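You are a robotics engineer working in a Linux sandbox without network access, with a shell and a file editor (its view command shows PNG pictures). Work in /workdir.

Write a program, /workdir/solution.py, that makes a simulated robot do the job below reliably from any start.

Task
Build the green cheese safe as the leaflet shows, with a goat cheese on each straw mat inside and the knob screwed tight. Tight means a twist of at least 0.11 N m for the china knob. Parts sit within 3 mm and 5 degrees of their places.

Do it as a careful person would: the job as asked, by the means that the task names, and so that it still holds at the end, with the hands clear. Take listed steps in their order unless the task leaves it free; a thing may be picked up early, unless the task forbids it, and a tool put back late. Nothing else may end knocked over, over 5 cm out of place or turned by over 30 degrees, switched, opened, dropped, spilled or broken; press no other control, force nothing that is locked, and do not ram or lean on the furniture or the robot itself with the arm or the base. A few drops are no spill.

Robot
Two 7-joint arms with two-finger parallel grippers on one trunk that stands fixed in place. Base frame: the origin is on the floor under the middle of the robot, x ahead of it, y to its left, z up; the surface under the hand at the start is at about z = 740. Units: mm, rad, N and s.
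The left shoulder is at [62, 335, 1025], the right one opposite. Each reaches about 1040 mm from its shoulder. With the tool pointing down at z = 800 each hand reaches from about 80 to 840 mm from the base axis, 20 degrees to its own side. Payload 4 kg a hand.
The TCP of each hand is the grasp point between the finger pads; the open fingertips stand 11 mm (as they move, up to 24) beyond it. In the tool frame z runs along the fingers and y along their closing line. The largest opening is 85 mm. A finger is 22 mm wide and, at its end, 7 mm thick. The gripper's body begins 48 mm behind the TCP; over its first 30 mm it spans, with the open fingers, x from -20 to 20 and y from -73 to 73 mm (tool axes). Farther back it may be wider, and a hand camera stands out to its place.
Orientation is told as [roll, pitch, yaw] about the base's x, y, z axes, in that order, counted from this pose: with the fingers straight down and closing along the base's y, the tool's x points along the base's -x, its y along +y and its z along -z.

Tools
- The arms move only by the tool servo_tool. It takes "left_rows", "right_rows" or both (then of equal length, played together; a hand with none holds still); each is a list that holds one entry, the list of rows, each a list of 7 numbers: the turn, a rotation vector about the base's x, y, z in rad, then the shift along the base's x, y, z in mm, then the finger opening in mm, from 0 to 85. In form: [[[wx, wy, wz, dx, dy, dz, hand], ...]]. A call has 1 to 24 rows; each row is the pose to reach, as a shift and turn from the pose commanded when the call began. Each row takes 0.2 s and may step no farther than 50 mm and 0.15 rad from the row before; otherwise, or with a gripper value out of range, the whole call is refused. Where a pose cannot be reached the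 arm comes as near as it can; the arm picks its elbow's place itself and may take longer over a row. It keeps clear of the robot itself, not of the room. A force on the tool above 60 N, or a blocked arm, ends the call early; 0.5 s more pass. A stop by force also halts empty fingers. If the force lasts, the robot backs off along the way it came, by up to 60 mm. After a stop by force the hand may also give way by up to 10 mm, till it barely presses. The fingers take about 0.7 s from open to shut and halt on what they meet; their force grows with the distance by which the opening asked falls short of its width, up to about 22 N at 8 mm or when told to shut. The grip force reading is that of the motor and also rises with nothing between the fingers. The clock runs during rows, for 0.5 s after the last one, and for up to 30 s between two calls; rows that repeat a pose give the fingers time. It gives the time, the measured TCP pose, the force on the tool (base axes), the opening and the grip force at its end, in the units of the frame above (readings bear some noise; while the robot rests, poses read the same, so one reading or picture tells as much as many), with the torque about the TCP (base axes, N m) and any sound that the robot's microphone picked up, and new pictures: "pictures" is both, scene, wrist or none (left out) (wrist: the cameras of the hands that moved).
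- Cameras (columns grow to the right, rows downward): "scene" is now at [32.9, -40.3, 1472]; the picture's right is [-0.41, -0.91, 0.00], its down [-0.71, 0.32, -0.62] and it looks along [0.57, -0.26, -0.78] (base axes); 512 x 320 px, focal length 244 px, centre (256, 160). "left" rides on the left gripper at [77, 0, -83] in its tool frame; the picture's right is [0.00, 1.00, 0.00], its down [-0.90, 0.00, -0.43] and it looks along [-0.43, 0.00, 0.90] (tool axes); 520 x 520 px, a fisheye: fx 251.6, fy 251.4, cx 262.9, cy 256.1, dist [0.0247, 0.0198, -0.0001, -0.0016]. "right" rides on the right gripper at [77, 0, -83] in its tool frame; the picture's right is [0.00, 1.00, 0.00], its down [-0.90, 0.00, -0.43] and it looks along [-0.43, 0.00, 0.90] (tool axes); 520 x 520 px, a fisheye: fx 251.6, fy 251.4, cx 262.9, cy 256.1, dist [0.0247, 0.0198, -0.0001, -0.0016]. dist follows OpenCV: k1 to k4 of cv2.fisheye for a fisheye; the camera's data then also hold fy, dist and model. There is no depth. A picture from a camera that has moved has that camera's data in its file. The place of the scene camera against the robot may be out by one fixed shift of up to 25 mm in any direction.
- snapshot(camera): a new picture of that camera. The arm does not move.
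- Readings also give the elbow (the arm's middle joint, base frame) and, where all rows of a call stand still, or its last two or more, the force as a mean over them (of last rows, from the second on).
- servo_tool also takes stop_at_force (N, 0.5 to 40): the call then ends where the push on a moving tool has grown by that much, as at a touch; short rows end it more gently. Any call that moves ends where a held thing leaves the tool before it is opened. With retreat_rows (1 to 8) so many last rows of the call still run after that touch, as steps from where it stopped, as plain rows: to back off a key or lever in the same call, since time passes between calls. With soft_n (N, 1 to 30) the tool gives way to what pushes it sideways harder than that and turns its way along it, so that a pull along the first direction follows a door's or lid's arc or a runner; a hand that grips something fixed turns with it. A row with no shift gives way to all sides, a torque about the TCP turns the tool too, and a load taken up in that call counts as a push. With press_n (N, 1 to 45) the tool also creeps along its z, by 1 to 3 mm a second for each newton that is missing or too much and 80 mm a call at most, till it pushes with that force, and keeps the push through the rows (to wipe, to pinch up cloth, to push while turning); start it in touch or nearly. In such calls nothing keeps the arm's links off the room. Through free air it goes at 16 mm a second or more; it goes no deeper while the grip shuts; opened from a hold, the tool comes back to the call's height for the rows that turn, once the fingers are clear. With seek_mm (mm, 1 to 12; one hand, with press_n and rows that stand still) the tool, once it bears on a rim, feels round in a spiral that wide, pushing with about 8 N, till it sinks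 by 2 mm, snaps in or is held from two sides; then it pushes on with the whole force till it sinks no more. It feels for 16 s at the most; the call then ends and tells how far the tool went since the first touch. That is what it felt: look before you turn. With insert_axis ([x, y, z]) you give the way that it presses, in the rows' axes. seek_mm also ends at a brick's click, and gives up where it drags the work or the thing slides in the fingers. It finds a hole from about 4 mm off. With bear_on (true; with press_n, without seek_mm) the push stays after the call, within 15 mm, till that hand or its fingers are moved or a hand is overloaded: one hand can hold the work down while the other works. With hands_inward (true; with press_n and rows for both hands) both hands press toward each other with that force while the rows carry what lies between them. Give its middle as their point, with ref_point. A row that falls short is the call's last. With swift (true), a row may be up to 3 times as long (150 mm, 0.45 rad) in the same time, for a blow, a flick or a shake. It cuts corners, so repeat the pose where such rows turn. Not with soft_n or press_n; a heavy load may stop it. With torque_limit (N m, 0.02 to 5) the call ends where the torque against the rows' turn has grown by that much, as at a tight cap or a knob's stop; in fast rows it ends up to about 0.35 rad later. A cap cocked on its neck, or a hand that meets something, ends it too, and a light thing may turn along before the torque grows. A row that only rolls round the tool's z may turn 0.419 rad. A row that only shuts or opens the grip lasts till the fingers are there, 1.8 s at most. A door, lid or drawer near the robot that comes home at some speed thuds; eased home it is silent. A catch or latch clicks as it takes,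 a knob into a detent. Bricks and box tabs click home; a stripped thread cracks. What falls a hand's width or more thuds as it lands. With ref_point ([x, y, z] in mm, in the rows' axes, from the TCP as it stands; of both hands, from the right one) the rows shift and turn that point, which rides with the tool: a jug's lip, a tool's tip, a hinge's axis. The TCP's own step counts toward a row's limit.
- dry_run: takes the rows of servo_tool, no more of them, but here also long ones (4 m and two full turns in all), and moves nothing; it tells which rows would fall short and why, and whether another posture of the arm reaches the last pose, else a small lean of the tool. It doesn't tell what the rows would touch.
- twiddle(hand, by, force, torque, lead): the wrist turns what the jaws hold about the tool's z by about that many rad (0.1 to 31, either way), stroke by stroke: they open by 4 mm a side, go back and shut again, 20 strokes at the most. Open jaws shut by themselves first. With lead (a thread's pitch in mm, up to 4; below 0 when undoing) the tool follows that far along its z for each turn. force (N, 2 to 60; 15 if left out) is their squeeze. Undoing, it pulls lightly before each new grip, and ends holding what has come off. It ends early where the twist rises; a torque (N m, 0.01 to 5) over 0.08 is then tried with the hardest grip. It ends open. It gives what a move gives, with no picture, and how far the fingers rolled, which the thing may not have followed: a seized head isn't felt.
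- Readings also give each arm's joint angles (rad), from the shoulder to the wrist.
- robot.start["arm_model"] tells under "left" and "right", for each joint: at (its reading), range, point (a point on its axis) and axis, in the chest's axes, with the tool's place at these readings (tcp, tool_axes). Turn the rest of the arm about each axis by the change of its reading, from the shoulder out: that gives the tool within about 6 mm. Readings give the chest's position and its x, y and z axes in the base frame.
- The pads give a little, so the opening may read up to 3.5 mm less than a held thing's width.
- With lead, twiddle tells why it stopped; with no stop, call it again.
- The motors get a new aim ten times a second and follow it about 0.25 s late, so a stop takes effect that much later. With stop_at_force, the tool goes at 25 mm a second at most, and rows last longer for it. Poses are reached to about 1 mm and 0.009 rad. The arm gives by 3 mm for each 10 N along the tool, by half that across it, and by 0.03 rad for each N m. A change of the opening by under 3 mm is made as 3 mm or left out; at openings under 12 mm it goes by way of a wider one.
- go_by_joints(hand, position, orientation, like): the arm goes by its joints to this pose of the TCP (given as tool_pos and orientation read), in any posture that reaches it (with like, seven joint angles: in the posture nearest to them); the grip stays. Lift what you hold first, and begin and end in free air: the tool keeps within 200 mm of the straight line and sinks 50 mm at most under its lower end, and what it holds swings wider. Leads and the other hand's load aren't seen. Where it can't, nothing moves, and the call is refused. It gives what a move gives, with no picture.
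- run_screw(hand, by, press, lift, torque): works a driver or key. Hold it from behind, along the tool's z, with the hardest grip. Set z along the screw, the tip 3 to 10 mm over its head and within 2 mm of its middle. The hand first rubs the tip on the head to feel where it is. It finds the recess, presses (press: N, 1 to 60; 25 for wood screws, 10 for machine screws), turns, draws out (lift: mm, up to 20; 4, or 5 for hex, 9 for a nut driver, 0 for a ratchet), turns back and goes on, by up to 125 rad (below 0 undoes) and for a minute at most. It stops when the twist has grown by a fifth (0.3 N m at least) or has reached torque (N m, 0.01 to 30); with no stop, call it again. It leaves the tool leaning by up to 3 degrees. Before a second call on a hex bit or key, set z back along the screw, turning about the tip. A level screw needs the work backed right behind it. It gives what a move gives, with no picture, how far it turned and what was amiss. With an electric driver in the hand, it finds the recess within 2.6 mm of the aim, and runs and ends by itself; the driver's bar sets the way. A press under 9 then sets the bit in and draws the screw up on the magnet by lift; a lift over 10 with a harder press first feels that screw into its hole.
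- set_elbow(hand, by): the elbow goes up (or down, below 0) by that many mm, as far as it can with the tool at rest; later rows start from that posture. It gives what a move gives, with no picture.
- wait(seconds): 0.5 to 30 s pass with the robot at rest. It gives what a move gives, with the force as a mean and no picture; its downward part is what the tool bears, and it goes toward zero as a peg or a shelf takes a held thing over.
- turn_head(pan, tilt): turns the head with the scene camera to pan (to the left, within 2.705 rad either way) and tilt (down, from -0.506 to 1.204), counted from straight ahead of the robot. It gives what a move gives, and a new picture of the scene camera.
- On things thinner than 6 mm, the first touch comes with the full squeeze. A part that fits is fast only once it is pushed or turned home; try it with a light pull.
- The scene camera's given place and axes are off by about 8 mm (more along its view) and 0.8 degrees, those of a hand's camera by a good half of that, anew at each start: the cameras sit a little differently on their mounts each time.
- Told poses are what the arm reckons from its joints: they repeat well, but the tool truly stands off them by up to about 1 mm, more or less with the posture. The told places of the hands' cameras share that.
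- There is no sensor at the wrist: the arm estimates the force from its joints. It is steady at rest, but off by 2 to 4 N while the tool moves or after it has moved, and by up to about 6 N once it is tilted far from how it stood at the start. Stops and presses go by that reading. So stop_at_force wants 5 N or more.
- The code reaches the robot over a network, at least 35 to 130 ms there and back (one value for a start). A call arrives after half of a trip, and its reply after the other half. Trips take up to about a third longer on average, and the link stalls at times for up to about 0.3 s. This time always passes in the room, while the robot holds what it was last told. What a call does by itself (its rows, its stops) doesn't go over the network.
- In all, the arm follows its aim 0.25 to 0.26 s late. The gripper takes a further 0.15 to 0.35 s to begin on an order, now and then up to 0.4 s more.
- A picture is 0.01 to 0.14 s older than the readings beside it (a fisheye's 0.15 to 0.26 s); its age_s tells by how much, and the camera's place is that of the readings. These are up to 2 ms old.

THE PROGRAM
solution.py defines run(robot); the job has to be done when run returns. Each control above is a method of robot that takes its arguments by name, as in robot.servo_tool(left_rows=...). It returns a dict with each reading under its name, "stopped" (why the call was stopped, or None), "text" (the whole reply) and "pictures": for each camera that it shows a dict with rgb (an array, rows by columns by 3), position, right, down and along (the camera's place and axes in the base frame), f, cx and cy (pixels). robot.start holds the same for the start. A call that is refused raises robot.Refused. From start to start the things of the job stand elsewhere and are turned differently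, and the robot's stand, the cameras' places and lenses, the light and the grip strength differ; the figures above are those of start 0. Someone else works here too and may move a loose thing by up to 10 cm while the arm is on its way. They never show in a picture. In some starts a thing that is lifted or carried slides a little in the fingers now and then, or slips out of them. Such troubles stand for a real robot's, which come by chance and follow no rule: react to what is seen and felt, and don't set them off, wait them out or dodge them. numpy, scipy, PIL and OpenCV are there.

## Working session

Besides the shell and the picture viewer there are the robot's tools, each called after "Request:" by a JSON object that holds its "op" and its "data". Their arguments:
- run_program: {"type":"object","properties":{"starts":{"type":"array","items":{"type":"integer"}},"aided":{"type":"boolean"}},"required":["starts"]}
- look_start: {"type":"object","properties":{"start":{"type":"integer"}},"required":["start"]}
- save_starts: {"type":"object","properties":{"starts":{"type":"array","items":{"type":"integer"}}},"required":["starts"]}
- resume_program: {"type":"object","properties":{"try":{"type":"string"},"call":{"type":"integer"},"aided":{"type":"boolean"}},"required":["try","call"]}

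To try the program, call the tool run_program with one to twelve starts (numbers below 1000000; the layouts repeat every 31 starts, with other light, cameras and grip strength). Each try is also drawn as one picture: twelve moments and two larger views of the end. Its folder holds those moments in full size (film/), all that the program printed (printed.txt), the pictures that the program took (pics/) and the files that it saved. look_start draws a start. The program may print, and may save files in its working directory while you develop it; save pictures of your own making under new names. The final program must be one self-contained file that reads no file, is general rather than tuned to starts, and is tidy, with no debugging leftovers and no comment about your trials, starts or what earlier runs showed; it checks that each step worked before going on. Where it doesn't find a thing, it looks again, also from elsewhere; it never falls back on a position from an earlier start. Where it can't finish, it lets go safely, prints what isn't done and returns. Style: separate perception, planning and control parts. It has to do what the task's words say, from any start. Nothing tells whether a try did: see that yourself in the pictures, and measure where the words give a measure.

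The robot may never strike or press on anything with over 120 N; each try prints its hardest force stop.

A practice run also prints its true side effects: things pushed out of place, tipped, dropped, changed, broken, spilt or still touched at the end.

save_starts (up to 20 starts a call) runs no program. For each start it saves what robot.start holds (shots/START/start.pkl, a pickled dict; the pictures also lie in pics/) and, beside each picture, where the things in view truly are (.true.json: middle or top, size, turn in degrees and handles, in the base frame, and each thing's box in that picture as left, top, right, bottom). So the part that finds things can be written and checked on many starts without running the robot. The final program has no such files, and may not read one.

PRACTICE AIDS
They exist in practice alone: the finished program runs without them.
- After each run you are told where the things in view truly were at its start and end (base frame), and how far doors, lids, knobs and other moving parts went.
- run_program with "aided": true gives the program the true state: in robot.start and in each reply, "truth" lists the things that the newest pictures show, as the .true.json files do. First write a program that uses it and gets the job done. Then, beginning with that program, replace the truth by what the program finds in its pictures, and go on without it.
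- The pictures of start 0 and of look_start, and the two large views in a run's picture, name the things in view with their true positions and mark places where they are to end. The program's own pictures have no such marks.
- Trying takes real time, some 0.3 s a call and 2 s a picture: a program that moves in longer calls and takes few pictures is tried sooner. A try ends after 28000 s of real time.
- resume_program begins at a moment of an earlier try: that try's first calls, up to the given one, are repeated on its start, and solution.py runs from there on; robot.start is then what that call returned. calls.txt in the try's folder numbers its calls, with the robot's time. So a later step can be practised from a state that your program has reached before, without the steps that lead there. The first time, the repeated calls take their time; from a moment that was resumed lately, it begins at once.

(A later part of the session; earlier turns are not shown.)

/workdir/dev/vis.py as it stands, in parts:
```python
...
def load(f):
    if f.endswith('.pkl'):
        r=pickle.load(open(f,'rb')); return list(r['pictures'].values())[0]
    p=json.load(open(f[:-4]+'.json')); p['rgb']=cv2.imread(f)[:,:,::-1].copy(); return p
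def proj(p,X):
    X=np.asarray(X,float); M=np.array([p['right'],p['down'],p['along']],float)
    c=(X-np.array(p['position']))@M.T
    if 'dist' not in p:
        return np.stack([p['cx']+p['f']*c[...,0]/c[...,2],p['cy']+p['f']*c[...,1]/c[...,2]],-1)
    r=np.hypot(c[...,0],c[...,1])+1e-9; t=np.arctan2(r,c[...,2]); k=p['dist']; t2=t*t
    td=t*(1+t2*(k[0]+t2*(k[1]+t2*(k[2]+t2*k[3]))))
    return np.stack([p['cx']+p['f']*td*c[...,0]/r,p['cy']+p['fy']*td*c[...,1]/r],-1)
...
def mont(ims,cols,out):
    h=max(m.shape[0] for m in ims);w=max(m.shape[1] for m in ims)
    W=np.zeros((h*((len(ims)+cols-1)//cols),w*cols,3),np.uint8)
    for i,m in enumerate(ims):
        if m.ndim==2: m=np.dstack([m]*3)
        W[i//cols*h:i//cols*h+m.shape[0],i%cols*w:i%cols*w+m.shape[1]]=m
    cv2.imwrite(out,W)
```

View /workdir/v/a.png

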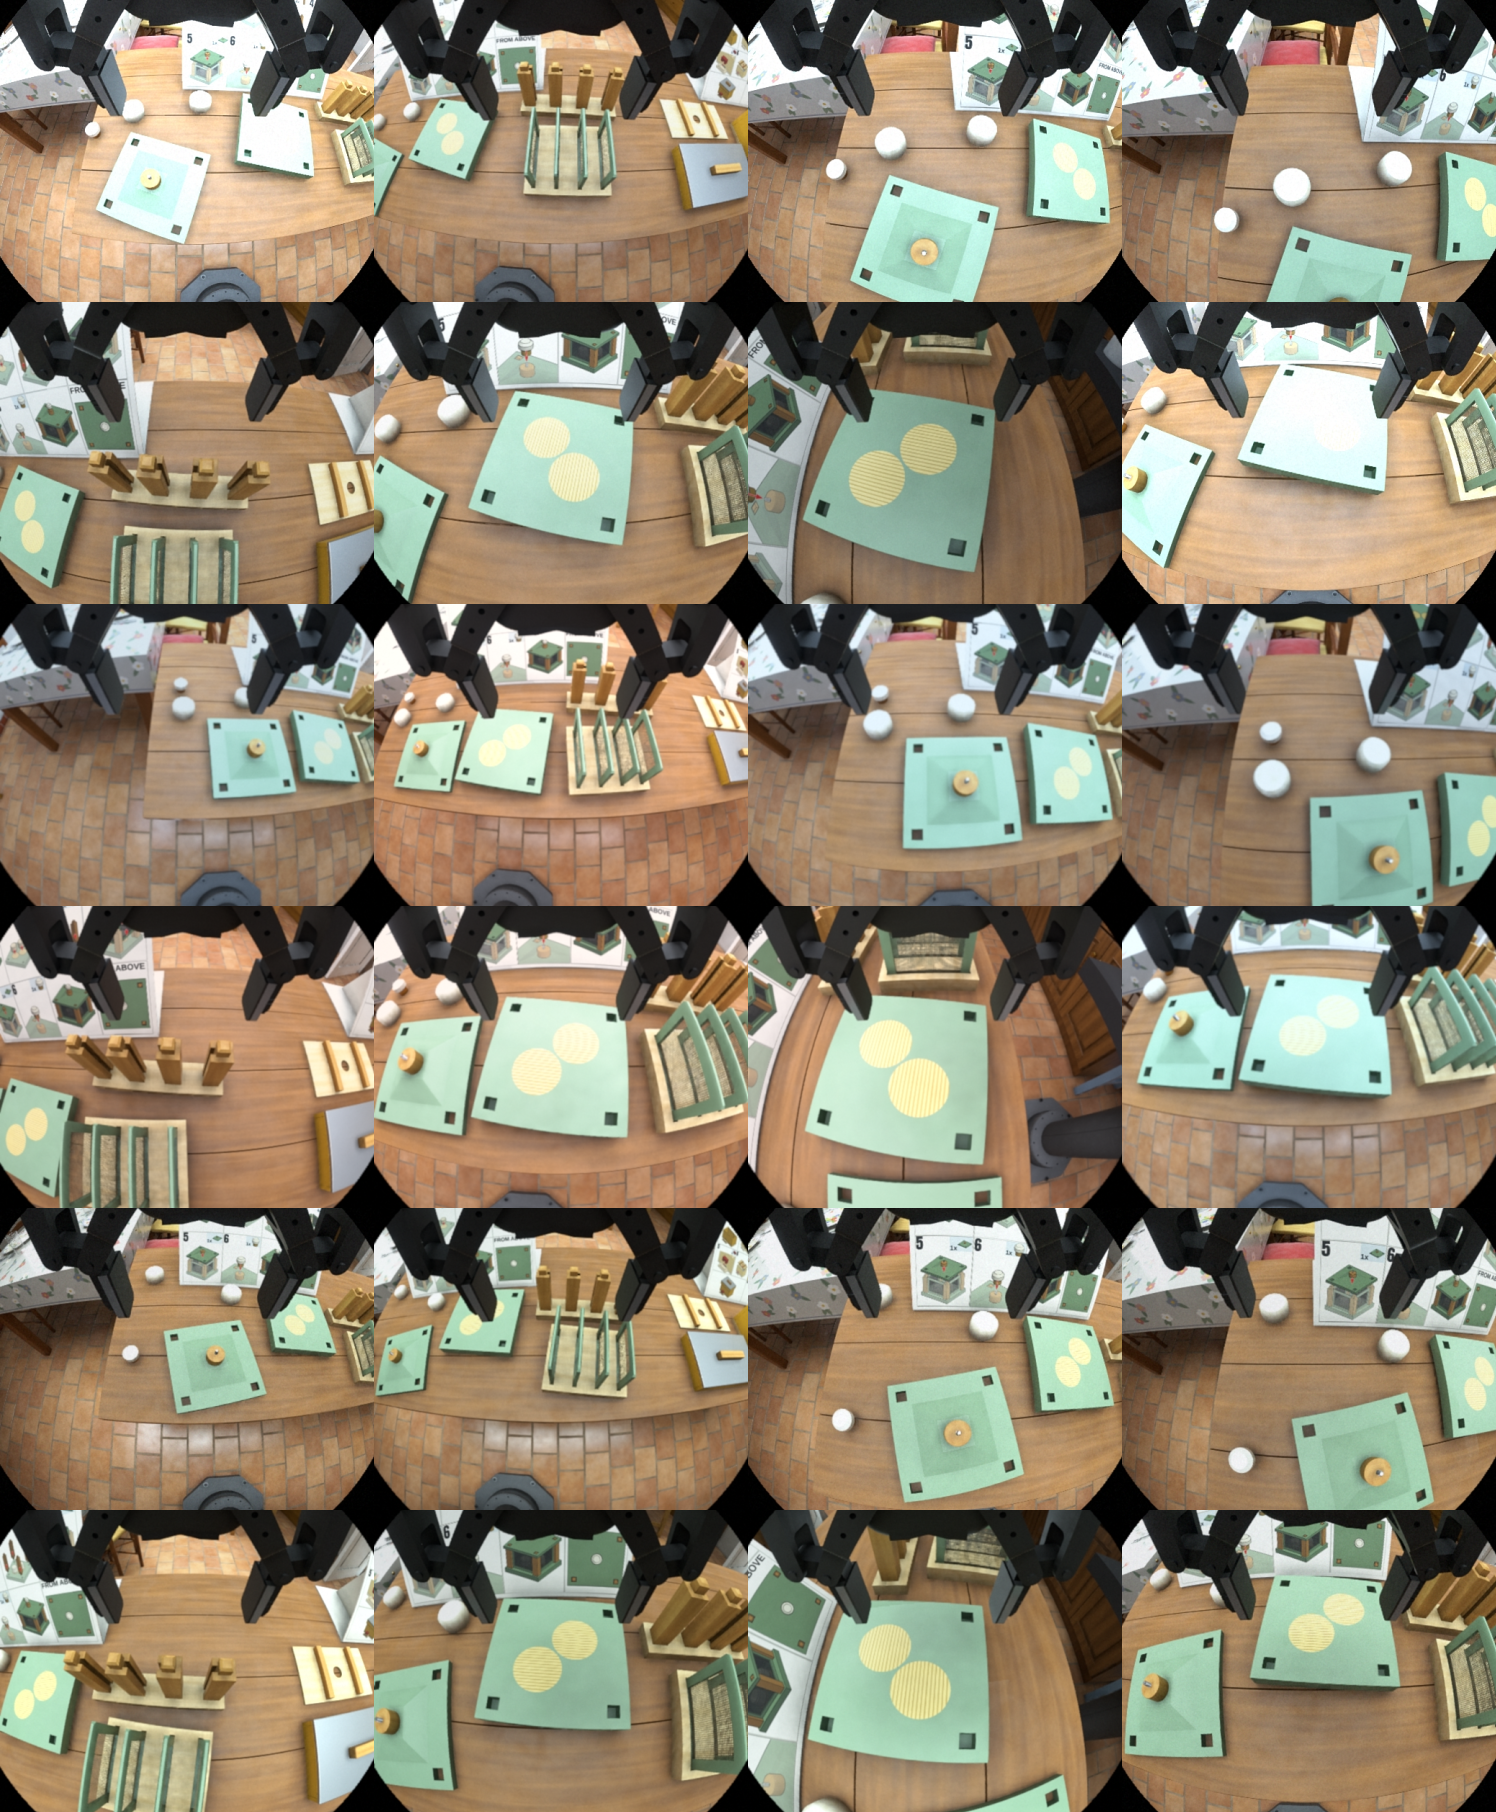

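```bash
cd /workdir; python3 - <<'E'
import pickle,sys
sys.path.insert(0,'dev')
from vis import *
ims=[]
L={s:pickle.load(open(f'runs/007_start{s}/log.pkl','rb')) for s in (10,15,20)}
def sh(s,c): return pickle.load(open(f'shots/{s}/start.pkl','rb'))['pictures'][c]
for p in (L[10][0]['pictures']['left'],L[15][1]['pictures']['right'],L[15][1]['pictures']['left'],sh(17,'right'),sh(13,'right')):
    rgb=p['rgb'][::-1,::-1][110:440].astype(np.float32); l=np.log(cv2.GaussianBlur(rgb,(0,0),.8)+12)
    A=l[...,1]-l[...,0]; B=l[...,2]-l[...,1]; 
    m=rgb.mean(2)>60; m[:,:90]=0; m[:,-90:]=0
    a0,b0=np.median(A[m]),np.median(B[m]); print(a0,b0)
    ims+=[rgb[...,::-1].astype(np.uint8),np.clip(128+(A-a0)*300,0,255).astype(np.uint8),np.clip(128+(B-b0)*300,0,255).astype(np.uint8)]
mont(ims,3,'v/a.png')
E
```

```text
-0.12679005 -0.15216279
-0.25580597 -0.23414564
-0.13961053 -0.15780067
-0.24197006 -0.28902578
-0.21738625 -0.25701904
```

View /workdir/v/a.png

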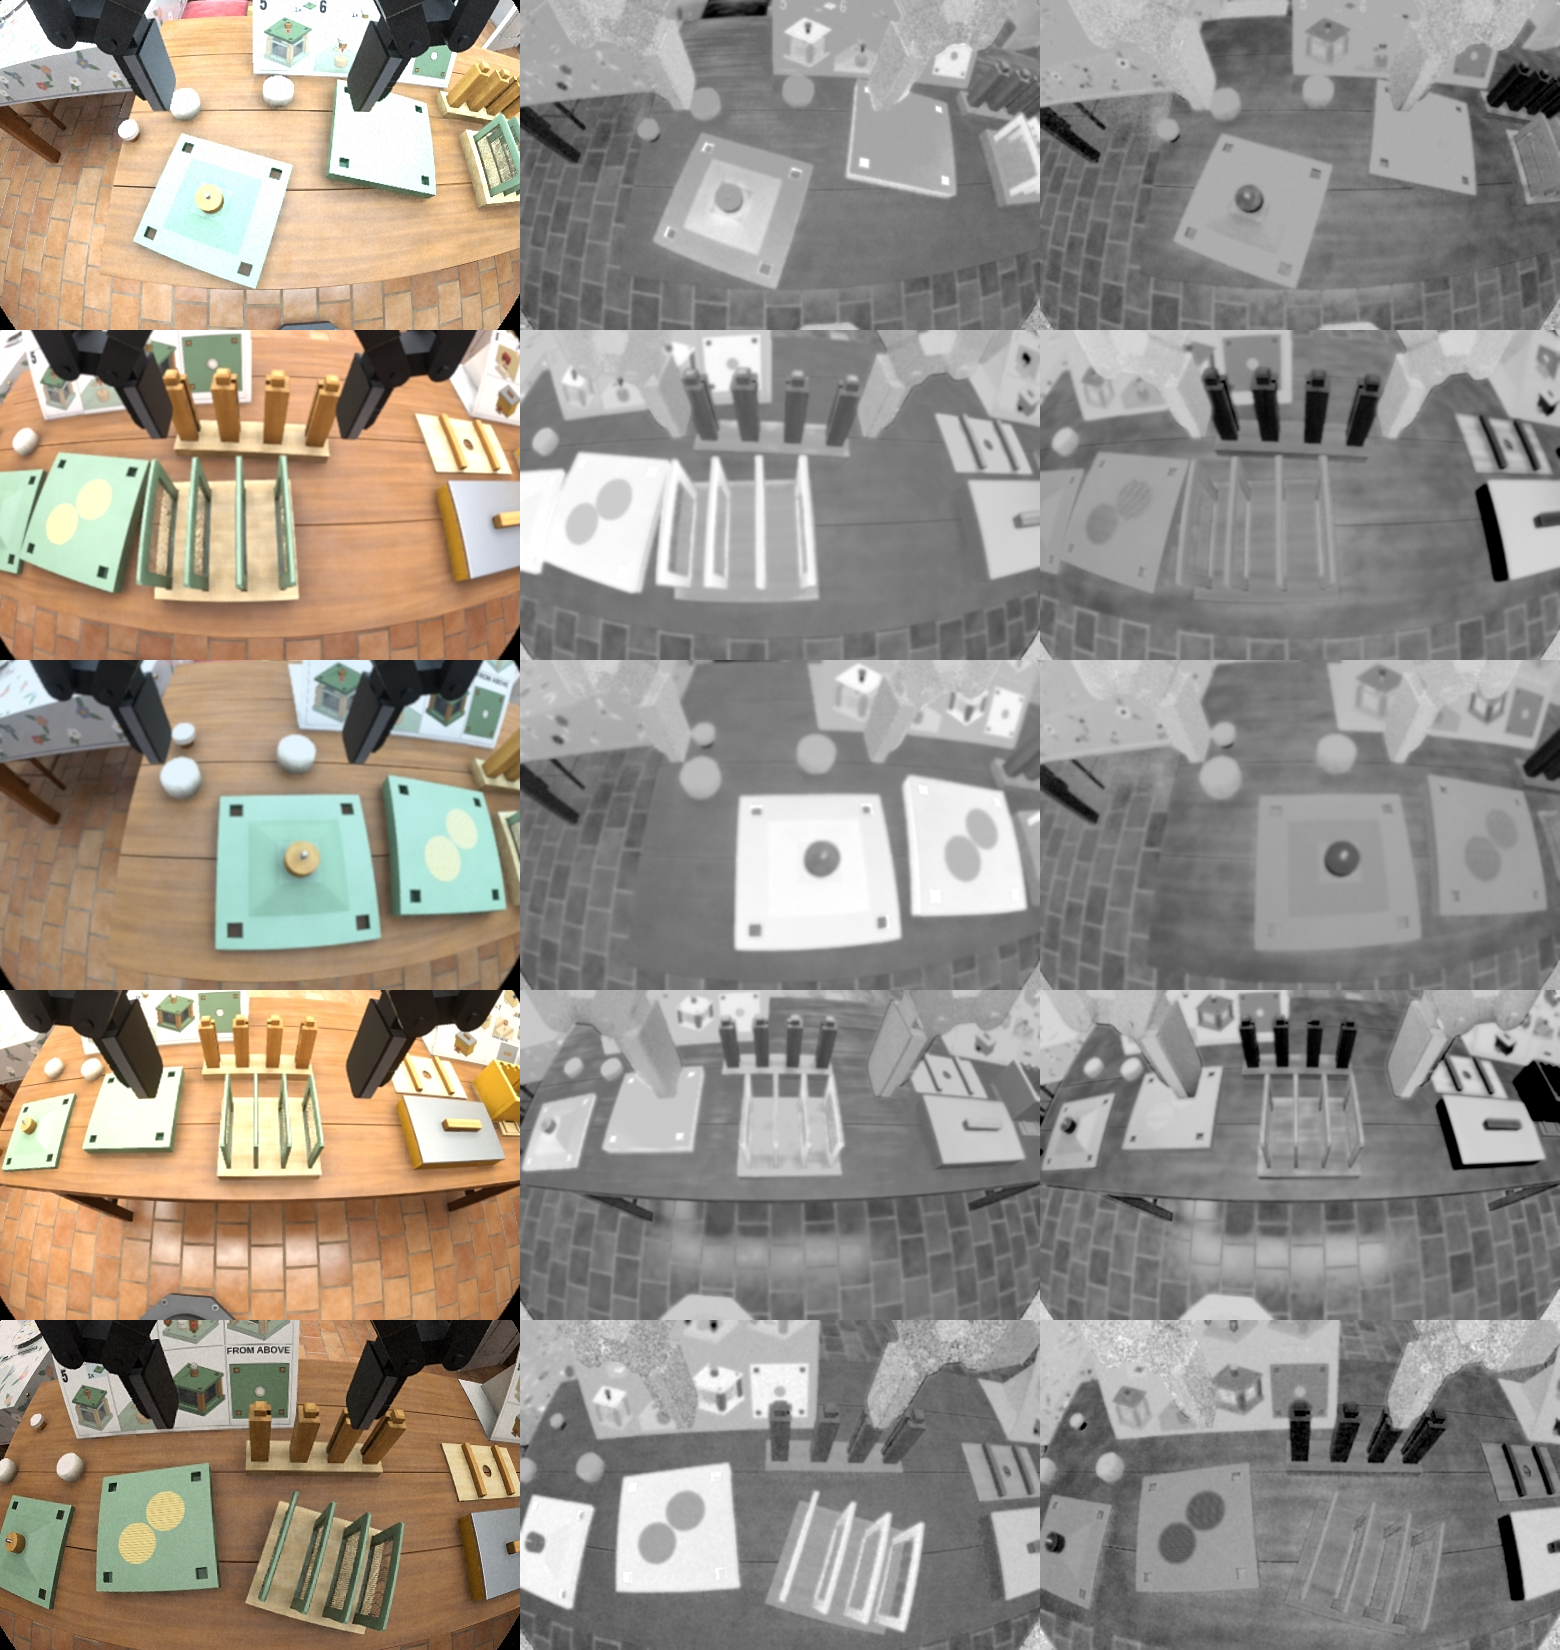

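```bash
cd /workdir; mkdir -p src; cat > src/a_head.py <<'E'
"""Builds the cheese safe: cheeses on the mats, posts, panels, roof, knob screwed tight.

Parts of this file: geometry, the kit, perception, planning, control, the job.
Units are mm, rad and N; poses are 4x4 matrices in the robot's base frame.
"""
import itertools

import cv2
import numpy as np
from scipy.spatial import ConvexHull
from scipy.spatial.transform import Rotation


# =====================================================================================
# Geometry
# =====================================================================================

UP = np.array([0.0, 0.0, 1.0])
QUARTER = np.pi / 2
TOOL_DOWN = np.diag([-1.0, 1.0, -1.0])


def frame(place=(0, 0, 0), turn=None):
    pose = np.eye(4)
    pose[:3, 3] = place
    if turn is not None:
        pose[:3, :3] = turn
    return pose


def spin(vector):
    return Rotation.from_rotvec(np.asarray(vector, float)).as_matrix()


def flat(x, y, z=0.0, yaw=0.0):
    """A level pose."""
    return frame((x, y, z), spin(yaw * UP))


def twist(six):
    """The pose given by a shift and a rotation vector."""
    return frame(six[:3], spin(six[3:]))


def inverse(pose):
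    return frame(-pose[:3, :3].T @ pose[:3, 3], pose[:3, :3].T)


def carry(pose, points):
    return np.asarray(points, float) @ pose[:3, :3].T + pose[:3, 3]


def shifted(pose, by):
    return frame(pose[:3, 3] + by, pose[:3, :3])


def wrap(angle, period=2 * np.pi):
    return (angle + period / 2) % period - period / 2


def yaw_of(pose):
    return float(np.arctan2(pose[1, 0], pose[0, 0]))


def tilt_of(pose):
    return float(np.arccos(np.clip(pose[2, 2], -1, 1)))


def turn_between(start, end):
    return Rotation.from_matrix(end[:3, :3] @ start[:3, :3].T).as_rotvec()


def distance(one, other):
    """The distance of two poses as seen from above."""
    return float(np.linalg.norm(one[:2, 3] - other[:2, 3]))


def unit(vectors):
    return vectors / (np.linalg.norm(vectors, axis=-1, keepdims=True) + 1e-12)


def slab(*levels):
    """Corners of stacked rectangles, each given as (height, half length, half width)."""
    return np.array([(i * a, j * b, z) for z, a, b in levels for i in (-1, 1) for j in (-1, 1)], float)


def ring(radius, z, sides=24):
    angles = np.arange(sides) * 2 * np.pi / sides
    return np.column_stack([radius * np.cos(angles), radius * np.sin(angles), np.full(sides, float(z))])


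def lathe(*levels):
    """Corners of a round body, given as (height, radius) pairs."""
    return np.vstack([ring(radius, z) for z, radius in levels])


E
cat > src/b_kit.py <<'E'
# =====================================================================================
# The kit: sizes and outlines of its parts
# =====================================================================================

TABLE = 740.0
FLOOR_HEIGHT = 28.0
PLATE_HALF = 88.0
POST_OFFSET = 68.0
POST_BODY = 100.0
TENON = 14.0
PANEL_HALF, PANEL_HEIGHT = 59.5, 99.0
ROOF_PLATE, BOSS_TOP, STUD_TOP = 12.0, 45.0, 57.0
CORNERS = [(i * POST_OFFSET, j * POST_OFFSET) for i, j in ((-1, -1), (1, -1), (1, 1), (-1, 1))]
MATS = [(22.0, 22.0), (-22.0, -22.0)]

# How lightness, green against red, and blue against green rise on leaving a part's outline.
GREEN = (0.0, -1.0, 0.0)
WOOD = (0.0, 0.0, 1.0)
WHITE = (0.0, -0.3, -1.0)
PALE = (-0.4, -1.0, 0.0)
DARK = (0.5, 0.0, 0.0)
STRAW = (0.0, 0.7, 0.7)
UNSEEN = (0.0, 0.0, 0.0)

# An edge is cut into runs: middle, half span, the two faces' normals, outward side, cue, sharpness.
MIDDLE, SPAN, FACE_A, FACE_B, OUTWARD, CUE = (slice(k, k + 3) for k in range(0, 18, 3))
SHARP = 18
RUN_LENGTH = 7.0


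def edge_runs(start, end, face_a, face_b, outward, cue, sharp):
    count = max(1, int(round(np.linalg.norm(end - start) / RUN_LENGTH)))
    step = (end - start) / count
    return [np.r_[start + step * (k + 0.5), step * 0.35, face_a, face_b, outward, cue, sharp] for k in range(count)]


class Shape:
    """Convex solids, and the edges by which they and their markings show in a picture."""

    def __init__(self, runs=(), solids=()):
        self.runs = np.array(runs, float).reshape(-1, SHARP + 1)
        self.solids = list(solids)

    @classmethod
    def solid(cls, corners, cue, creases=False):
        hull = ConvexHull(corners)
        planes, runs = hull.equations, []
        for one, others in enumerate(hull.neighbors):
            for other in others:
                a, b = planes[one, :3], planes[other, :3]
                if other > one and a @ b < 0.9999 and any(cue):
                    ends = hull.points[np.intersect1d(hull.simplices[one], hull.simplices[other])]
                    runs += edge_runs(*ends, a, b, unit(a + b), cue, creases and a @ b < 0.8)
        return cls(runs, [(np.unique(planes.round(5) + 0.0, axis=0), hull.points[hull.vertices])])

    @classmethod
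    def marking(cls, outline, cue):
        """A level figure whose corners run anticlockwise."""
        runs = []
        for start, end in zip(outline, np.roll(outline, -1, axis=0)):
            runs += edge_runs(start, end, UP, -UP, unit(np.cross(end - start, UP)), cue, False)
        return cls(runs)

    def __add__(self, other):
        return Shape(np.vstack([self.runs, other.runs]), self.solids + other.solids)

    def at(self, pose):
        turn, runs = pose[:3, :3], self.runs.copy()
        runs[:, MIDDLE] = carry(pose, runs[:, MIDDLE])
        for part in (SPAN, FACE_A, FACE_B, OUTWARD):
            runs[:, part] = runs[:, part] @ turn.T
        return Shape(runs, [(planes @ inverse(pose), carry(pose, corners)) for planes, corners in self.solids])

    def unseen(self):
        """The same bodies as a mere hindrance to the view."""
        return Shape((), self.solids)


def square_hole(x, y, z, half):
    return Shape.marking(np.array([(x + i * half, y + j * half, z)
                                   for i, j in ((-1, -1), (1, -1), (1, 1), (-1, 1))]), DARK)


def join(shapes):
    return sum(shapes, Shape())


# Each part has its origin in the middle of the face on which it rests; a post's is its lower shoulder.
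FLOOR = (Shape.solid(slab((0, PLATE_HALF, PLATE_HALF), (FLOOR_HEIGHT, PLATE_HALF, PLATE_HALF)), GREEN, True)
         + join(square_hole(x, y, FLOOR_HEIGHT, 7.3) for x, y in CORNERS))
MAT = Shape.marking(ring(29.5, 0), STRAW)
CHEESE = Shape.solid(lathe((0, 22), (4, 25), (28, 25), (32, 22)), WHITE)
POST = (Shape.solid(slab((0, 13, 13), (POST_BODY, 13, 13)), WOOD, True)
        + Shape.solid(slab((POST_BODY, 7, 7), (POST_BODY + 11, 7, 7), (POST_BODY + TENON, 5, 5)), WOOD))
PANEL = Shape.solid(slab((0, PANEL_HALF, 3), (PANEL_HEIGHT, PANEL_HALF, 3)), GREEN)
ROOF = (Shape.solid(slab((0, PLATE_HALF, PLATE_HALF), (ROOF_PLATE, PLATE_HALF, PLATE_HALF)), GREEN, True)
        + join(square_hole(x, y, ROOF_PLATE, 7.9) for x, y in CORNERS)
        + Shape.solid(slab((ROOF_PLATE, 54, 54), (25, 22, 22)), UNSEEN)
        + Shape.solid(lathe((25, 17), (BOSS_TOP, 17)), WOOD))
KNOB = Shape.solid(lathe((16, 10), (21, 16.5), (28, 16.5), (34, 10)), WHITE)
HOLDER = Shape.solid(slab((0, 26, 108), (20, 26, 108)), PALE)
RACK = Shape.solid(slab((0, 72, 80), (24, 72, 80)), PALE)


E
cat > src/c_view.py <<'E'
# =====================================================================================
# Perception
# =====================================================================================

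CHANNELS = np.array([[1 / 3, 1 / 3, 1 / 3], [-1, 1, 0], [0, -1, 1]], np.float32)
LIGHT, GREENNESS, BLUENESS = range(3)
BLACK_LEVEL = 12.0
EDGE_STEP = 0.05


def finger_length(opening):
    """How far the fingertips stand beyond the TCP; they swing on an arc as they shut."""
    return float(np.sqrt(57.15 ** 2 - (opening / 2 - 5) ** 2) - 32.4)


def gripper_blocks(opening):
    """The corners of blocks that enclose the palm, the links and the fingers, in the tool frame."""
    inner, tip = opening / 2, finger_length(opening)
    blocks = [slab((-90, 30, 42), (-48, 20, 36))]
    for side in (-1, 1):
        def corners(*levels):
            return np.array([(x, side * y, z) for z, wide, near, far in levels
                             for x in (-wide, wide) for y in (near, far)], float)
        blocks.append(corners((tip, 11, inner, inner + 7.5), (tip - 38, 11, inner, inner + 15)))
        blocks.append(corners((tip - 38, 14, inner + 1, inner + 20), (tip - 48, 19.5, inner + 1, inner + 31),
                              (-70, 19.5, 10, 73)))
    return blocks


class View:
    """One picture from a hand's camera. Its mount is a shared record of that camera's error."""

    def __init__(self, picture, tool, opening, mount):
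        axes = np.column_stack([picture["right"], picture["down"], picture["along"]])
        self.told = frame(picture["position"], Rotation.from_matrix(axes).as_matrix())
        self.tool, self.mount = tool, mount
        self.focus = np.array([picture["f"], picture["fy"]])
        self.centre = np.array([picture["cx"], picture["cy"]])
        self.lens = np.r_[np.asarray(picture["dist"])[::-1], 1.0]
        self.rgb = cv2.GaussianBlur(picture["rgb"].astype(np.float32), (0, 0), 0.6)
        self.planes = np.log(self.rgb + BLACK_LEVEL) @ CHANNELS.T
        self.opening = opening
        self.clear = self._clear_pixels()

    @property
    def pose(self):
        return self.told @ twist(self.mount)

    def project(self, points, camera=None):
        camera = self.pose if camera is None else camera
        local = (np.asarray(points, float) - camera[:3, 3]) @ camera[:3, :3]
        off_axis = np.hypot(local[..., 0], local[..., 1]) + 1e-9
        angle = np.arctan2(off_axis, local[..., 2])
        scale = angle * np.polyval(self.lens, angle ** 2) / off_axis
        return self.centre + self.focus * local[..., :2] * scale[..., None]

    def _clear_pixels(self):
        """Where the picture shows the room, rather than the gripper or the rim of the lens."""
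        clear = np.zeros(self.rgb.shape[:2], np.uint8)
        cv2.circle(clear, tuple(int(c) for c in self.centre), int(1.1 * self.focus[0]), 1, -1)
        clear[:3] = clear[-3:] = clear[:, :3] = clear[:, -3:] = 0
        gripper = np.zeros_like(clear)
        for block in gripper_blocks(self.opening):
            outline = self.project(carry(self.tool, block)).round().astype(np.int32)
            cv2.fillConvexPoly(gripper, cv2.convexHull(outline), 1)
        slack = 5 if self.mount.any() else 29
        return clear & (1 - cv2.dilate(gripper, np.ones((slack, slack), np.uint8)))

    @staticmethod
    def sample(image, pixels, how=cv2.INTER_LINEAR):
        """The image's values at a grid of pixel places."""
        return cv2.remap(image, pixels.astype(np.float32), None, how)

    def shows(self, pixels):
        return self.sample(self.clear, pixels.reshape(1, -1, 2), cv2.INTER_NEAREST).reshape(pixels.shape[:-1]) > 0


def hidden(points, eye, solids):
    """Which points lie behind one of the solids, as seen from the eye."""
    behind = np.zeros(len(points), bool)
    rays = points - eye
    for planes, _ in solids:
        outside = planes[:, :3] @ eye + planes[:, 3] + 0.25
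        rate = rays @ planes[:, :3].T
        crossing = -outside / np.where(np.abs(rate) < 1e-9, 1e-9, rate)
        enter = np.where(rate < 0, crossing, 0).max(axis=1)
        leave = np.where(rate >= 0, crossing, 1).min(axis=1)
        behind |= enter < np.minimum(leave, 1)
    return behind


def visible_runs(view, shape, pose, others):
    """The runs of a shape that the view should show, and which of them are creases within its outline."""
    eye = carry(inverse(pose), view.pose[:3, 3])
    runs = shape.runs
    sight = unit(eye - runs[:, MIDDLE])
    facing_a, facing_b = (np.sum(sight * runs[:, face], axis=1) for face in (FACE_A, FACE_B))
    crease = (facing_a > 0.15) & (facing_b > 0.15) & (runs[:, SHARP] > 0)
    keep = (facing_a * facing_b < 0) | crease
    runs, crease = runs[keep], crease[keep]
    if len(runs):
        places = carry(pose, runs[:, MIDDLE])
        keep = view.shows(view.project(places)) & ~hidden(runs[:, MIDDLE], eye, shape.solids)
        keep &= ~hidden(places, view.pose[:3, 3], others.solids)
        runs, crease = runs[keep], crease[keep]
    return runs, crease


def edge_profiles(view, runs, crease, pose, reach):
    """For each run: its pixel, its normal in the picture, and the strength of an edge at offsets along that."""
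    camera = inverse(pose) @ view.pose
    middle = view.project(runs[:, MIDDLE], camera)
    span = view.project(runs[:, MIDDLE] + runs[:, SPAN], camera) - middle
    normal = unit(span[:, ::-1] * (1, -1))
    outward = view.project(runs[:, MIDDLE] + runs[:, OUTWARD], camera) - middle
    normal *= np.where(np.sum(outward * normal, axis=1) < 0, -1, 1)[:, None]
    offsets = np.arange(-reach - 1.5, reach + 1.6, 0.5)
    across = middle[:, None] + offsets[:, None] * normal[:, None]
    colours = np.mean([view.sample(view.rgb, across + k * span[:, None]) for k in (-1, -0.5, 0, 0.5, 1)], axis=0)
    level = cv2.blur(colours, (17, 1), borderType=cv2.BORDER_REPLICATE)[:, 2:-2] + BLACK_LEVEL
    step = (colours[:, 4:] - colours[:, :-4]) / level @ CHANNELS.T
    strength = np.where(crease[:, None], 0.5 * np.abs(step[..., LIGHT]), np.einsum("ntc,nc->nt", step, runs[:, CUE]))
    strength *= view.shows(across[:, 2:-2]) * (np.linalg.norm(span, axis=1) > 0.25)[:, None]
    return middle, normal, offsets[2:-2], strength


class Match:
    """The edges that one view shows near those of a shape."""

    def __init__(self, view, shape, pose, others, reach):
        self.view = view
        runs, crease = visible_runs(view, shape, pose, others)
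        if reach > 3:
            runs, crease = runs[~crease], crease[~crease]
        self.points, self.weight = runs[:, MIDDLE], np.zeros(len(runs))
        self.pixels = self.normal = np.zeros((len(runs), 2))
        if len(runs):
            middle, self.normal, offsets, strength = edge_profiles(view, runs, crease, pose, reach)
            left, here, right = strength[:, :-2], strength[:, 1:-1], strength[:, 2:]
            peaks = (here >= left) & (here > right) & (here > 0.4 * EDGE_STEP)
            merit = peaks * here * np.exp(-0.5 * (offsets[1:-1] / reach) ** 2)
            best = (np.arange(len(runs)), merit.argmax(axis=1))
            bend = np.minimum(left[best] - 2 * here[best] + right[best], -1e-9)
            found = offsets[1:-1][best[1]] + np.clip(0.25 * (left[best] - right[best]) / bend, -0.25, 0.25)
            self.pixels = middle + found[:, None] * self.normal
            self.weight = peaks[best] * np.minimum(here[best] / EDGE_STEP, 1.0)

    def misses(self, pose, camera=None):
        """By how many pixels the shape's edges lie off the seen ones."""
        return np.sum((self.view.project(carry(pose, self.points), camera) - self.pixels) * self.normal, axis=1)


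def robust_solve(misses, weight, start, spread, scale):
    """Least squares that discounts misses beyond the scale; the unknowns are expected within their spread of 0."""
    values = np.array(start, float)
    for _ in range(4):
        now = misses(values)
        slopes = np.column_stack([(misses(values + 1e-3 * step) - now) / 1e-3 for step in np.diag(spread)])
        trust = weight / (1 + (now / scale) ** 2)
        normal = slopes.T @ (slopes * trust[:, None]) + np.eye(len(values))
        values -= spread * np.linalg.solve(normal, slopes.T @ (trust * now) + values / spread)
    return values, spread * np.sqrt(np.diag(np.linalg.inv(normal)))


class Fit:
    """A shape laid over pictures. `freedom` gives the spread of its shifts and turns about `pivot`."""

    def __init__(self, views, shape, pose, freedom, others=Shape(), reaches=(8, 5, 3, 2), pivot=None):
        freedom = np.array(freedom, float)
        free = np.flatnonzero(freedom)
        pivot = frame(pose[:3, 3]) if pivot is None else pivot
        local = inverse(pivot) @ pose

        def posed(values):
            six = np.zeros(6)
            six[free] = values
            return pivot @ twist(six) @ local

        def misses(values):
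            there = posed(values)
            return np.concatenate([match.misses(there) for match in matches])

        values = np.zeros(len(free))
        for reach in reaches:
            matches = [Match(view, shape, posed(values), others, reach) for view in views]
            weight = np.concatenate([match.weight for match in matches])
            values, self.doubt = robust_solve(misses, weight, values, freedom[free], 0.3 * reach)
        self.pose, self.change = posed(values), values
        self.count = len(weight)
        self.support = float(np.sum(weight * np.exp(-0.5 * misses(values) ** 2)))
        self.quality = self.support / max(self.count, 1)


ON_TABLE = (20, 20, 0, 0, 0, 0.2)
ROUND_ON_TABLE = (20, 20, 0, 0, 0, 0)


def calibrate(views, shape, pose):
    """Finds the camera's error on its mount from views of one thing at rest; gives that thing's pose."""
    mount = views[0].mount
    spread = np.array([5, 5, 5, 0.01, 0.01, 0.01, 20, 20, 0.2])
    loose = (8, 8, 5, 0.015, 0.015, 0.05)
    starts = [Fit([view], shape, pose, loose, reaches=(14, 9, 5, 3)).pose for view in views]

    def posed(values):
        return shifted(pose, np.r_[values[6:8], 0]) @ flat(0, 0, 0, values[8])

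    def misses(values):
        return np.concatenate([match.misses(posed(values), match.view.told @ twist(values[:6]))
                               for match in matches])

    matches = [Match(view, shape, start, Shape(), 2) for view, start in zip(views, starts)]
    values = np.r_[mount, 0, 0, 0]
    for scale in (30, 4, 1):
        weight = np.concatenate([match.weight for match in matches])
        values, _ = robust_solve(misses, weight, values, spread, scale)
    mount[:] = values[:6]
    return posed(values), float(np.sum(weight * np.exp(-0.5 * misses(values) ** 2)) / max(len(weight), 1))


E
cat > dev/pv.py <<'E'
import sys,pickle,glob,json,os
sys.path.insert(0,'/workdir/dev')
for f in sorted(glob.glob('/workdir/src/*.py')): exec(compile(open(f).read(),f,'exec'))
from vis import mont
from reach import things
np.set_printoptions(precision=2,suppress=True,linewidth=170)
D=np.radians
CAM=frame((77,0,-83),Rotation.from_matrix(np.array([[0,1,0],[-.9026,0,-.4305],[-.4305,0,.9026]]).T).as_matrix())
def mkview(r,h,mount,opening=None):
    p=r['pictures'][h]
    if h+'_tool_pos' in r:
        tool=frame(r[h+'_tool_pos'],Rotation.from_euler('xyz',r[h+'_orientation']).as_matrix()@TOOL_DOWN); w=r[h+'_gripper_width']
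    else:
        tool=frame(p['position'],Rotation.from_matrix(np.column_stack([p['right'],p['down'],p['along']])).as_matrix())@inverse(CAM); w=opening or 85
    v=View(p,tool,w,mount); v.raw=p['rgb']; return v
def pk(f,mount,opening=None):
    r=pickle.load(open(f,'rb')); return mkview(r,list(r['pictures'])[0],mount,opening)
def overlay(v,items,sc=2,box=None,others=Shape(),mask=True,pad=15):
    im=cv2.resize(v.raw[:,:,::-1],None,fx=sc,fy=sc,interpolation=cv2.INTER_CUBIC); P=[]
    if mask:
        cs,_=cv2.findContours(cv2.resize(v.clear,None,fx=sc,fy=sc,interpolation=cv2.INTER_NEAREST),cv2.RETR_LIST,cv2.CHAIN_APPROX_NONE); cv2.drawContours(im,cs,-1,(255,120,0),1)
    for shape,pose in items:
        runs,cr=visible_runs(v,shape,pose,others)
        if not len(runs): continue
        a=v.project(carry(pose,runs[:,MIDDLE]-runs[:,SPAN]*.6)); b=v.project(carry(pose,runs[:,MIDDLE]+runs[:,SPAN]*.6)); P.append(a)
        for p,q,c in zip(a,b,cr): cv2.line(im,tuple((((p+.5)*sc-.5)*16).astype(int)),tuple((((q+.5)*sc-.5)*16).astype(int)),(255,0,0) if c else (255,0,255),1,cv2.LINE_AA,4)
    if box=='auto' and P:
        P=np.vstack(P); box=np.clip(np.r_[P.min(0)-pad,P.max(0)+pad],0,520).astype(int)
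    if box is not None and not isinstance(box,str): im=im[int(box[1]*sc):int(box[3]*sc),int(box[0]*sc):int(box[2]*sc)]
    return im[::-1,::-1].copy()
def rectv(v,o,u,w,half,res=6,grid=5):
    hx,hy=half; a=np.arange(-hx*res,hx*res+1)/res; b=np.arange(-hy*res,hy*res+1)/res; A,B=np.meshgrid(a,b)
    X=np.array(o,float)+A[...,None]*np.array(u)+B[...,None]*np.array(w)
    im=cv2.remap(v.raw,v.project(X).astype(np.float32),None,cv2.INTER_CUBIC)[:,:,::-1].copy()
    for x in range(-(int(hx)//grid)*grid,int(hx)+1,grid):
        for y in range(-(int(hy)//grid)*grid,int(hy)+1,grid): cv2.circle(im,(int((x+hx)*res),int((y+hy)*res)),1,(255,0,255) if x and y else (0,0,255),-1)
    return im
E
cat > dev/t1.py <<'E'
from pv import *
import time
ims=[]
for s in (10,15,20):
    L=pickle.load(open(f'/workdir/runs/007_start{s}/log.pkl','rb'))
    for h,idx in (('right',(3,4,5)),('left',(7,8,9))):
        t=[x for x in L[idx[0]]['truth'] if x['name']=='cheese safe floor'][0]
        m=np.zeros(6); V=[mkview(L[i],h,m) for i in idx]; t0=time.time()
        P,q=calibrate(V,FLOOR,flat(*t['centre'][:2],740,D(t['yaw'])))
        print(s,h,'mount',m[:3],np.degrees(m[3:]),'tool',CAM[:3,:3]@m[:3],'pose',P[:2,3],np.degrees(yaw_of(P)).round(2),'true',t['centre'][:2],t['yaw'],'q %.2f'%q,'%.2fs'%(time.time()-t0))
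        V=[mkview(L[i],h,m) for i in idx]
        for v in V:
            f=Fit([v],FLOOR,P,ON_TABLE,reaches=(3,2)); g=Fit([v],FLOOR,P,(5,5,5,.02,.02,.02),reaches=(3,2,2)); print('    ',f.change*[1,1,57.3],round(f.quality,2),f.count,g.change*[1,1,1,57,57,57],round(g.quality,2))
        if s!=15: ims.append(overlay(V[1],[(FLOOR,P)],1.4))
mont(ims,2,'/workdir/v/a.png')
E
cd dev; python3 t1.py
```

```text
10 right mount [2.14 4.66 0.63] [ 0.24 -0.57  0.44] tool [-4.48  2.14 -1.44] pose [654.24  -1.98] -13.19 true [653.0, -1.0] -13.0 q 0.96 0.05s
     [ 0.18  0.03 -0.06] 0.96 122 [ 0.12  0.03  0.32 -0.15 -0.05 -0.08] 0.97
     [-0.2   0.1   0.02] 0.97 113 [-0.2   0.1  -0.2   0.16 -0.01  0.02] 0.98
     [ 0.08 -0.15  0.01] 0.97 128 [ 0.13 -0.2   0.22  0.1  -0.18 -0.01] 0.98
10 left mount [2.6  2.15 2.91] [ 0.04 -0.12  0.04] tool [-3.2  2.6  1.7] pose [654.63  -1.61] -13.28 true [653.0, -1.0] -13.0 q 0.88 0.05s
     [0.05 0.03 0.15] 0.76 145 [-0.03 -0.05  0.39  0.05 -0.17  0.13] 0.77
     [-0.2  -0.07 -0.01] 0.94 125 [-0.15 -0.11 -0.29 -0.25 -0.17 -0.03] 0.96
     [ 0.08  0.13 -0.06] 0.97 132 [ 0.02  0.15  0.1  -0.06 -0.33 -0.03] 0.98
15 right mount [ 0.33 -0.59 -1.68] [-0.  -0.5  0.1] tool [ 1.26  0.33 -1.26] pose [ 625.3 -142.7] 82.92 true [625.0, -143.0] 83.0 q 0.95 0.05s
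     [-0.09 -0.1  -0.14] 0.95 134 [-0.08 -0.1   0.02 -0.03  0.09 -0.13] 0.95
     [0.06 0.01 0.02] 0.96 115 [ 0.04 -0.01  0.04 -0.23 -0.12  0.01] 0.96
     [-0.04  0.    0.08] 0.94 128 [-0.07  0.01 -0.12  0.12  0.01  0.07] 0.94
15 left mount [ 0.81 -1.86  2.71] [-0.09  0.05  0.48] tool [0.51 0.81 3.25] pose [ 609.97 -140.99] 83.19 true [612.0, -140.0] 84.0 q 0.79 0.05s
     [ 0.26 -0.22  0.09] 0.8 147 [ 0.07 -0.19  0.28 -0.27  0.13 -0.  ] 0.79
     [-0.69 -0.2  -0.04] 0.83 125 [-0.8  -0.18  0.62 -0.06  0.37 -0.06] 0.84
     [ 0.19  0.47 -0.  ] 0.93 132 [ 0.17  0.5   0.34 -0.21 -0.22 -0.  ] 0.94
20 right mount [ 2.    0.17 -1.79] [ 0.25 -1.19  0.92] tool [ 0.61  2.   -1.69] pose [709.94 -74.55] -95.31 true [710.0, -74.0] -94.0 q 0.95 0.05s
     [-0.03 -0.13 -0.01] 0.95 130 [-0.04 -0.13  0.07 -0.02 -0.09 -0.01] 0.96
     [ 0.02  0.06 -0.1 ] 0.97 115 [ 0.04  0.09  0.21  0.17  0.06 -0.1 ] 0.97
     [-0.1  -0.    0.09] 0.95 132 [-0.13 -0.02 -0.37  0.47 -0.04  0.07] 0.97
20 left mount [ 4.58 -1.88  3.4 ] [-0.22  1.16 -0.89] tool [0.23 4.58 3.87] pose [708.71 -71.29] -93.26 true [709.0, -74.0] -94.0 q 0.88 0.05s
     [-0.28  0.17  0.11] 0.76 153 [ 0.21  0.17 -0.53 -0.32 -0.29  0.08] 0.78
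     [ 0.03 -0.05  0.01] 0.93 133 [ 0.01 -0.07  0.11 -0.08  0.06  0.01] 0.93
     [-0.05  0.01 -0.06] 0.98 132 [-0.06  0.02  0.06 -0.12 -0.04 -0.05] 0.98
```

View /workdir/v/a.png

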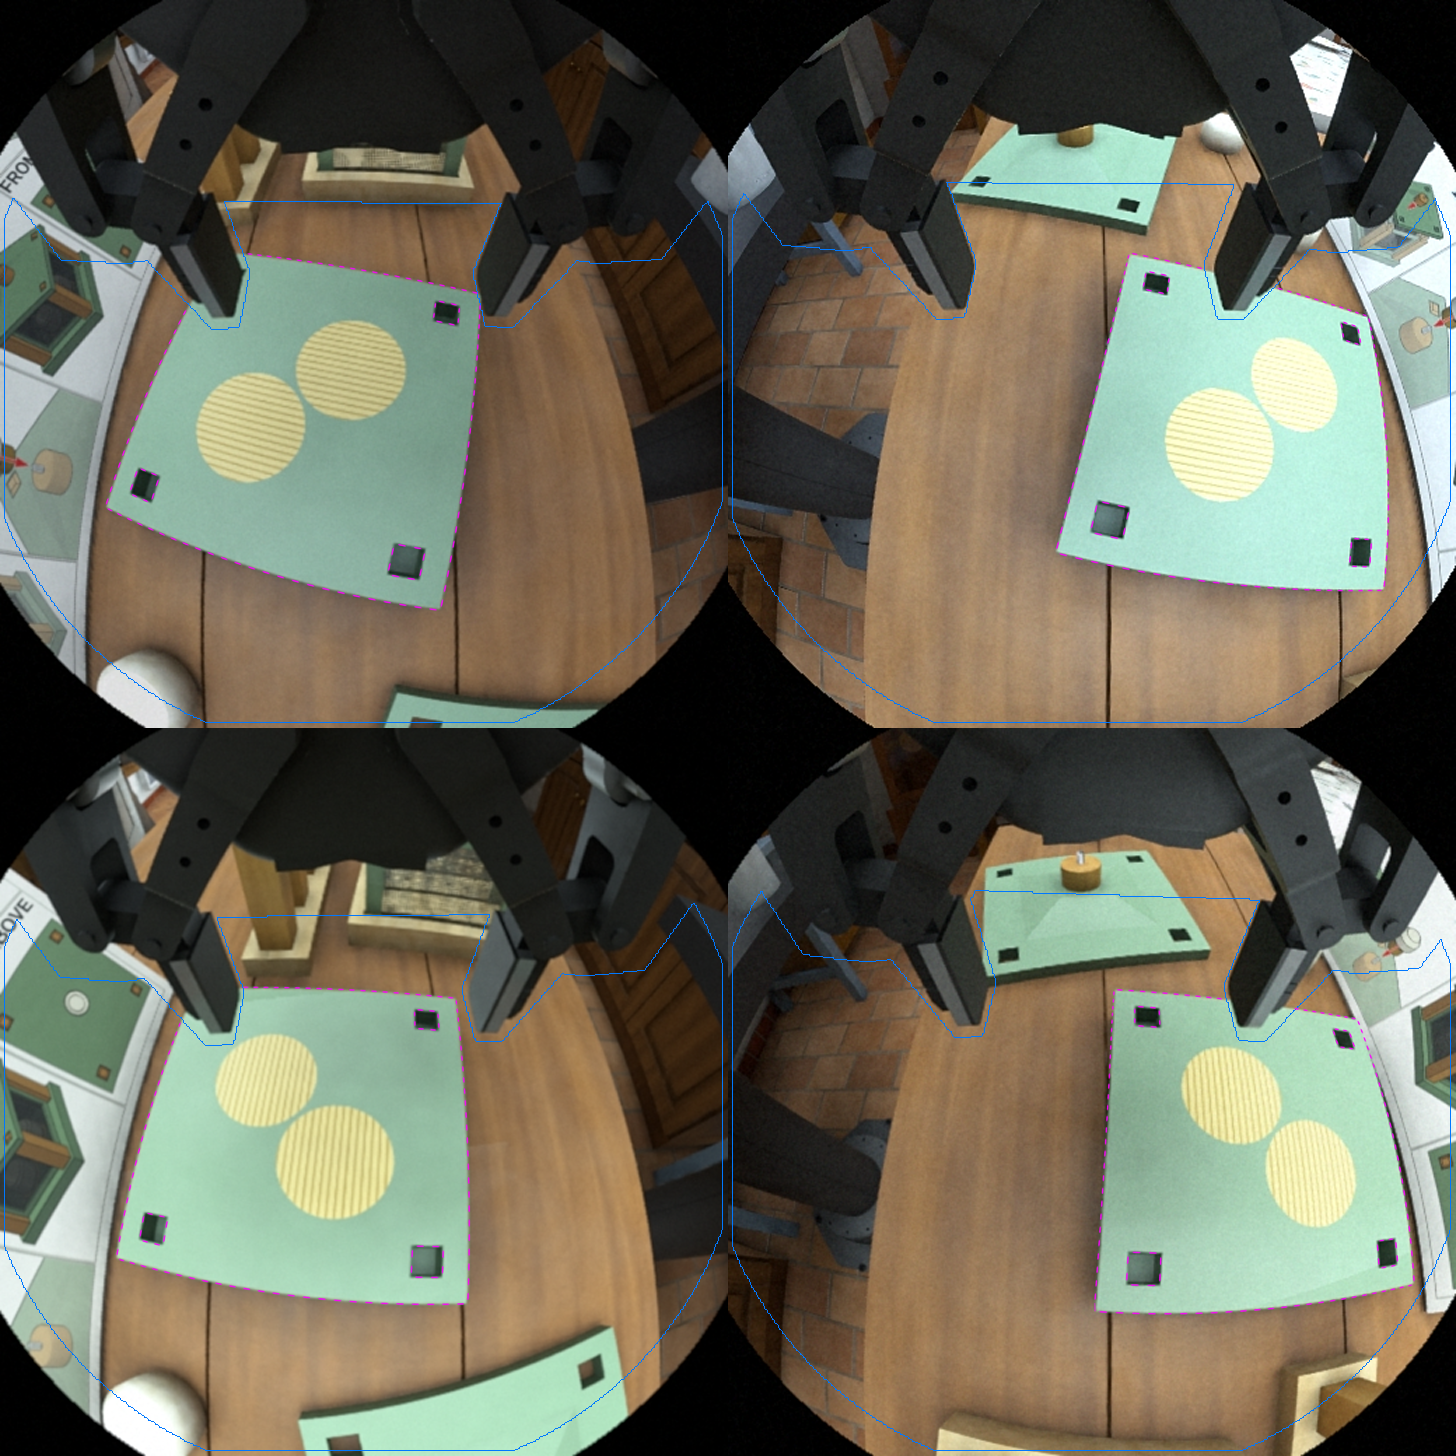

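```bash
cd /workdir; sed -i 's/blocks = \[slab((-90, 30, 42), (-48, 20, 36))\]/blocks = [slab((-90, 30, 42), (-54, 14, 36))]/' src/c_view.py; cat > dev/t2.py <<'E'
from pv import *
ims=[]
L=pickle.load(open(f'/workdir/runs/007_start15/log.pkl','rb'))
m=np.zeros(6); h='right'; V=[mkview(L[i],h,m) for i in (3,4,5)]; P,q=calibrate(V,FLOOR,flat(625,-143,740,D(83)))
def fingers(w,tip=None):
    tip=finger_length(w) if tip is None else tip
    return join(Shape.solid(np.array([(x,s*y,z) for x in(-11,11) for y in(w/2,w/2+7) for z in(tip,tip-37.5)]),DARK) for s in(-1,1))
for i in (1,2):
    v=mkview(L[i],h,m); v.clear[:]=1; v.raw=np.clip(255*(v.raw/255.)**.6,0,255).astype(np.uint8)
    ims.append(overlay(v,[(fingers(v.opening),v.tool)],4,(90,285,440,400),mask=False))
m1=np.zeros(6)
r5='/workdir/runs/005_start1/';r6='/workdir/runs/006_start1/';r4='/workdir/runs/004_start1/'
v=pk(r5+'p_above.pkl',m1,40); v.raw=np.clip(255*(v.raw/255.)**.6,0,255).astype(np.uint8); ims.append(overlay(v,[],4,(90,285,440,400),mask=False))
mont(ims,1,'/workdir/v/a.png')
E
cd dev; python3 t2.py
```

```text
(no output)
```

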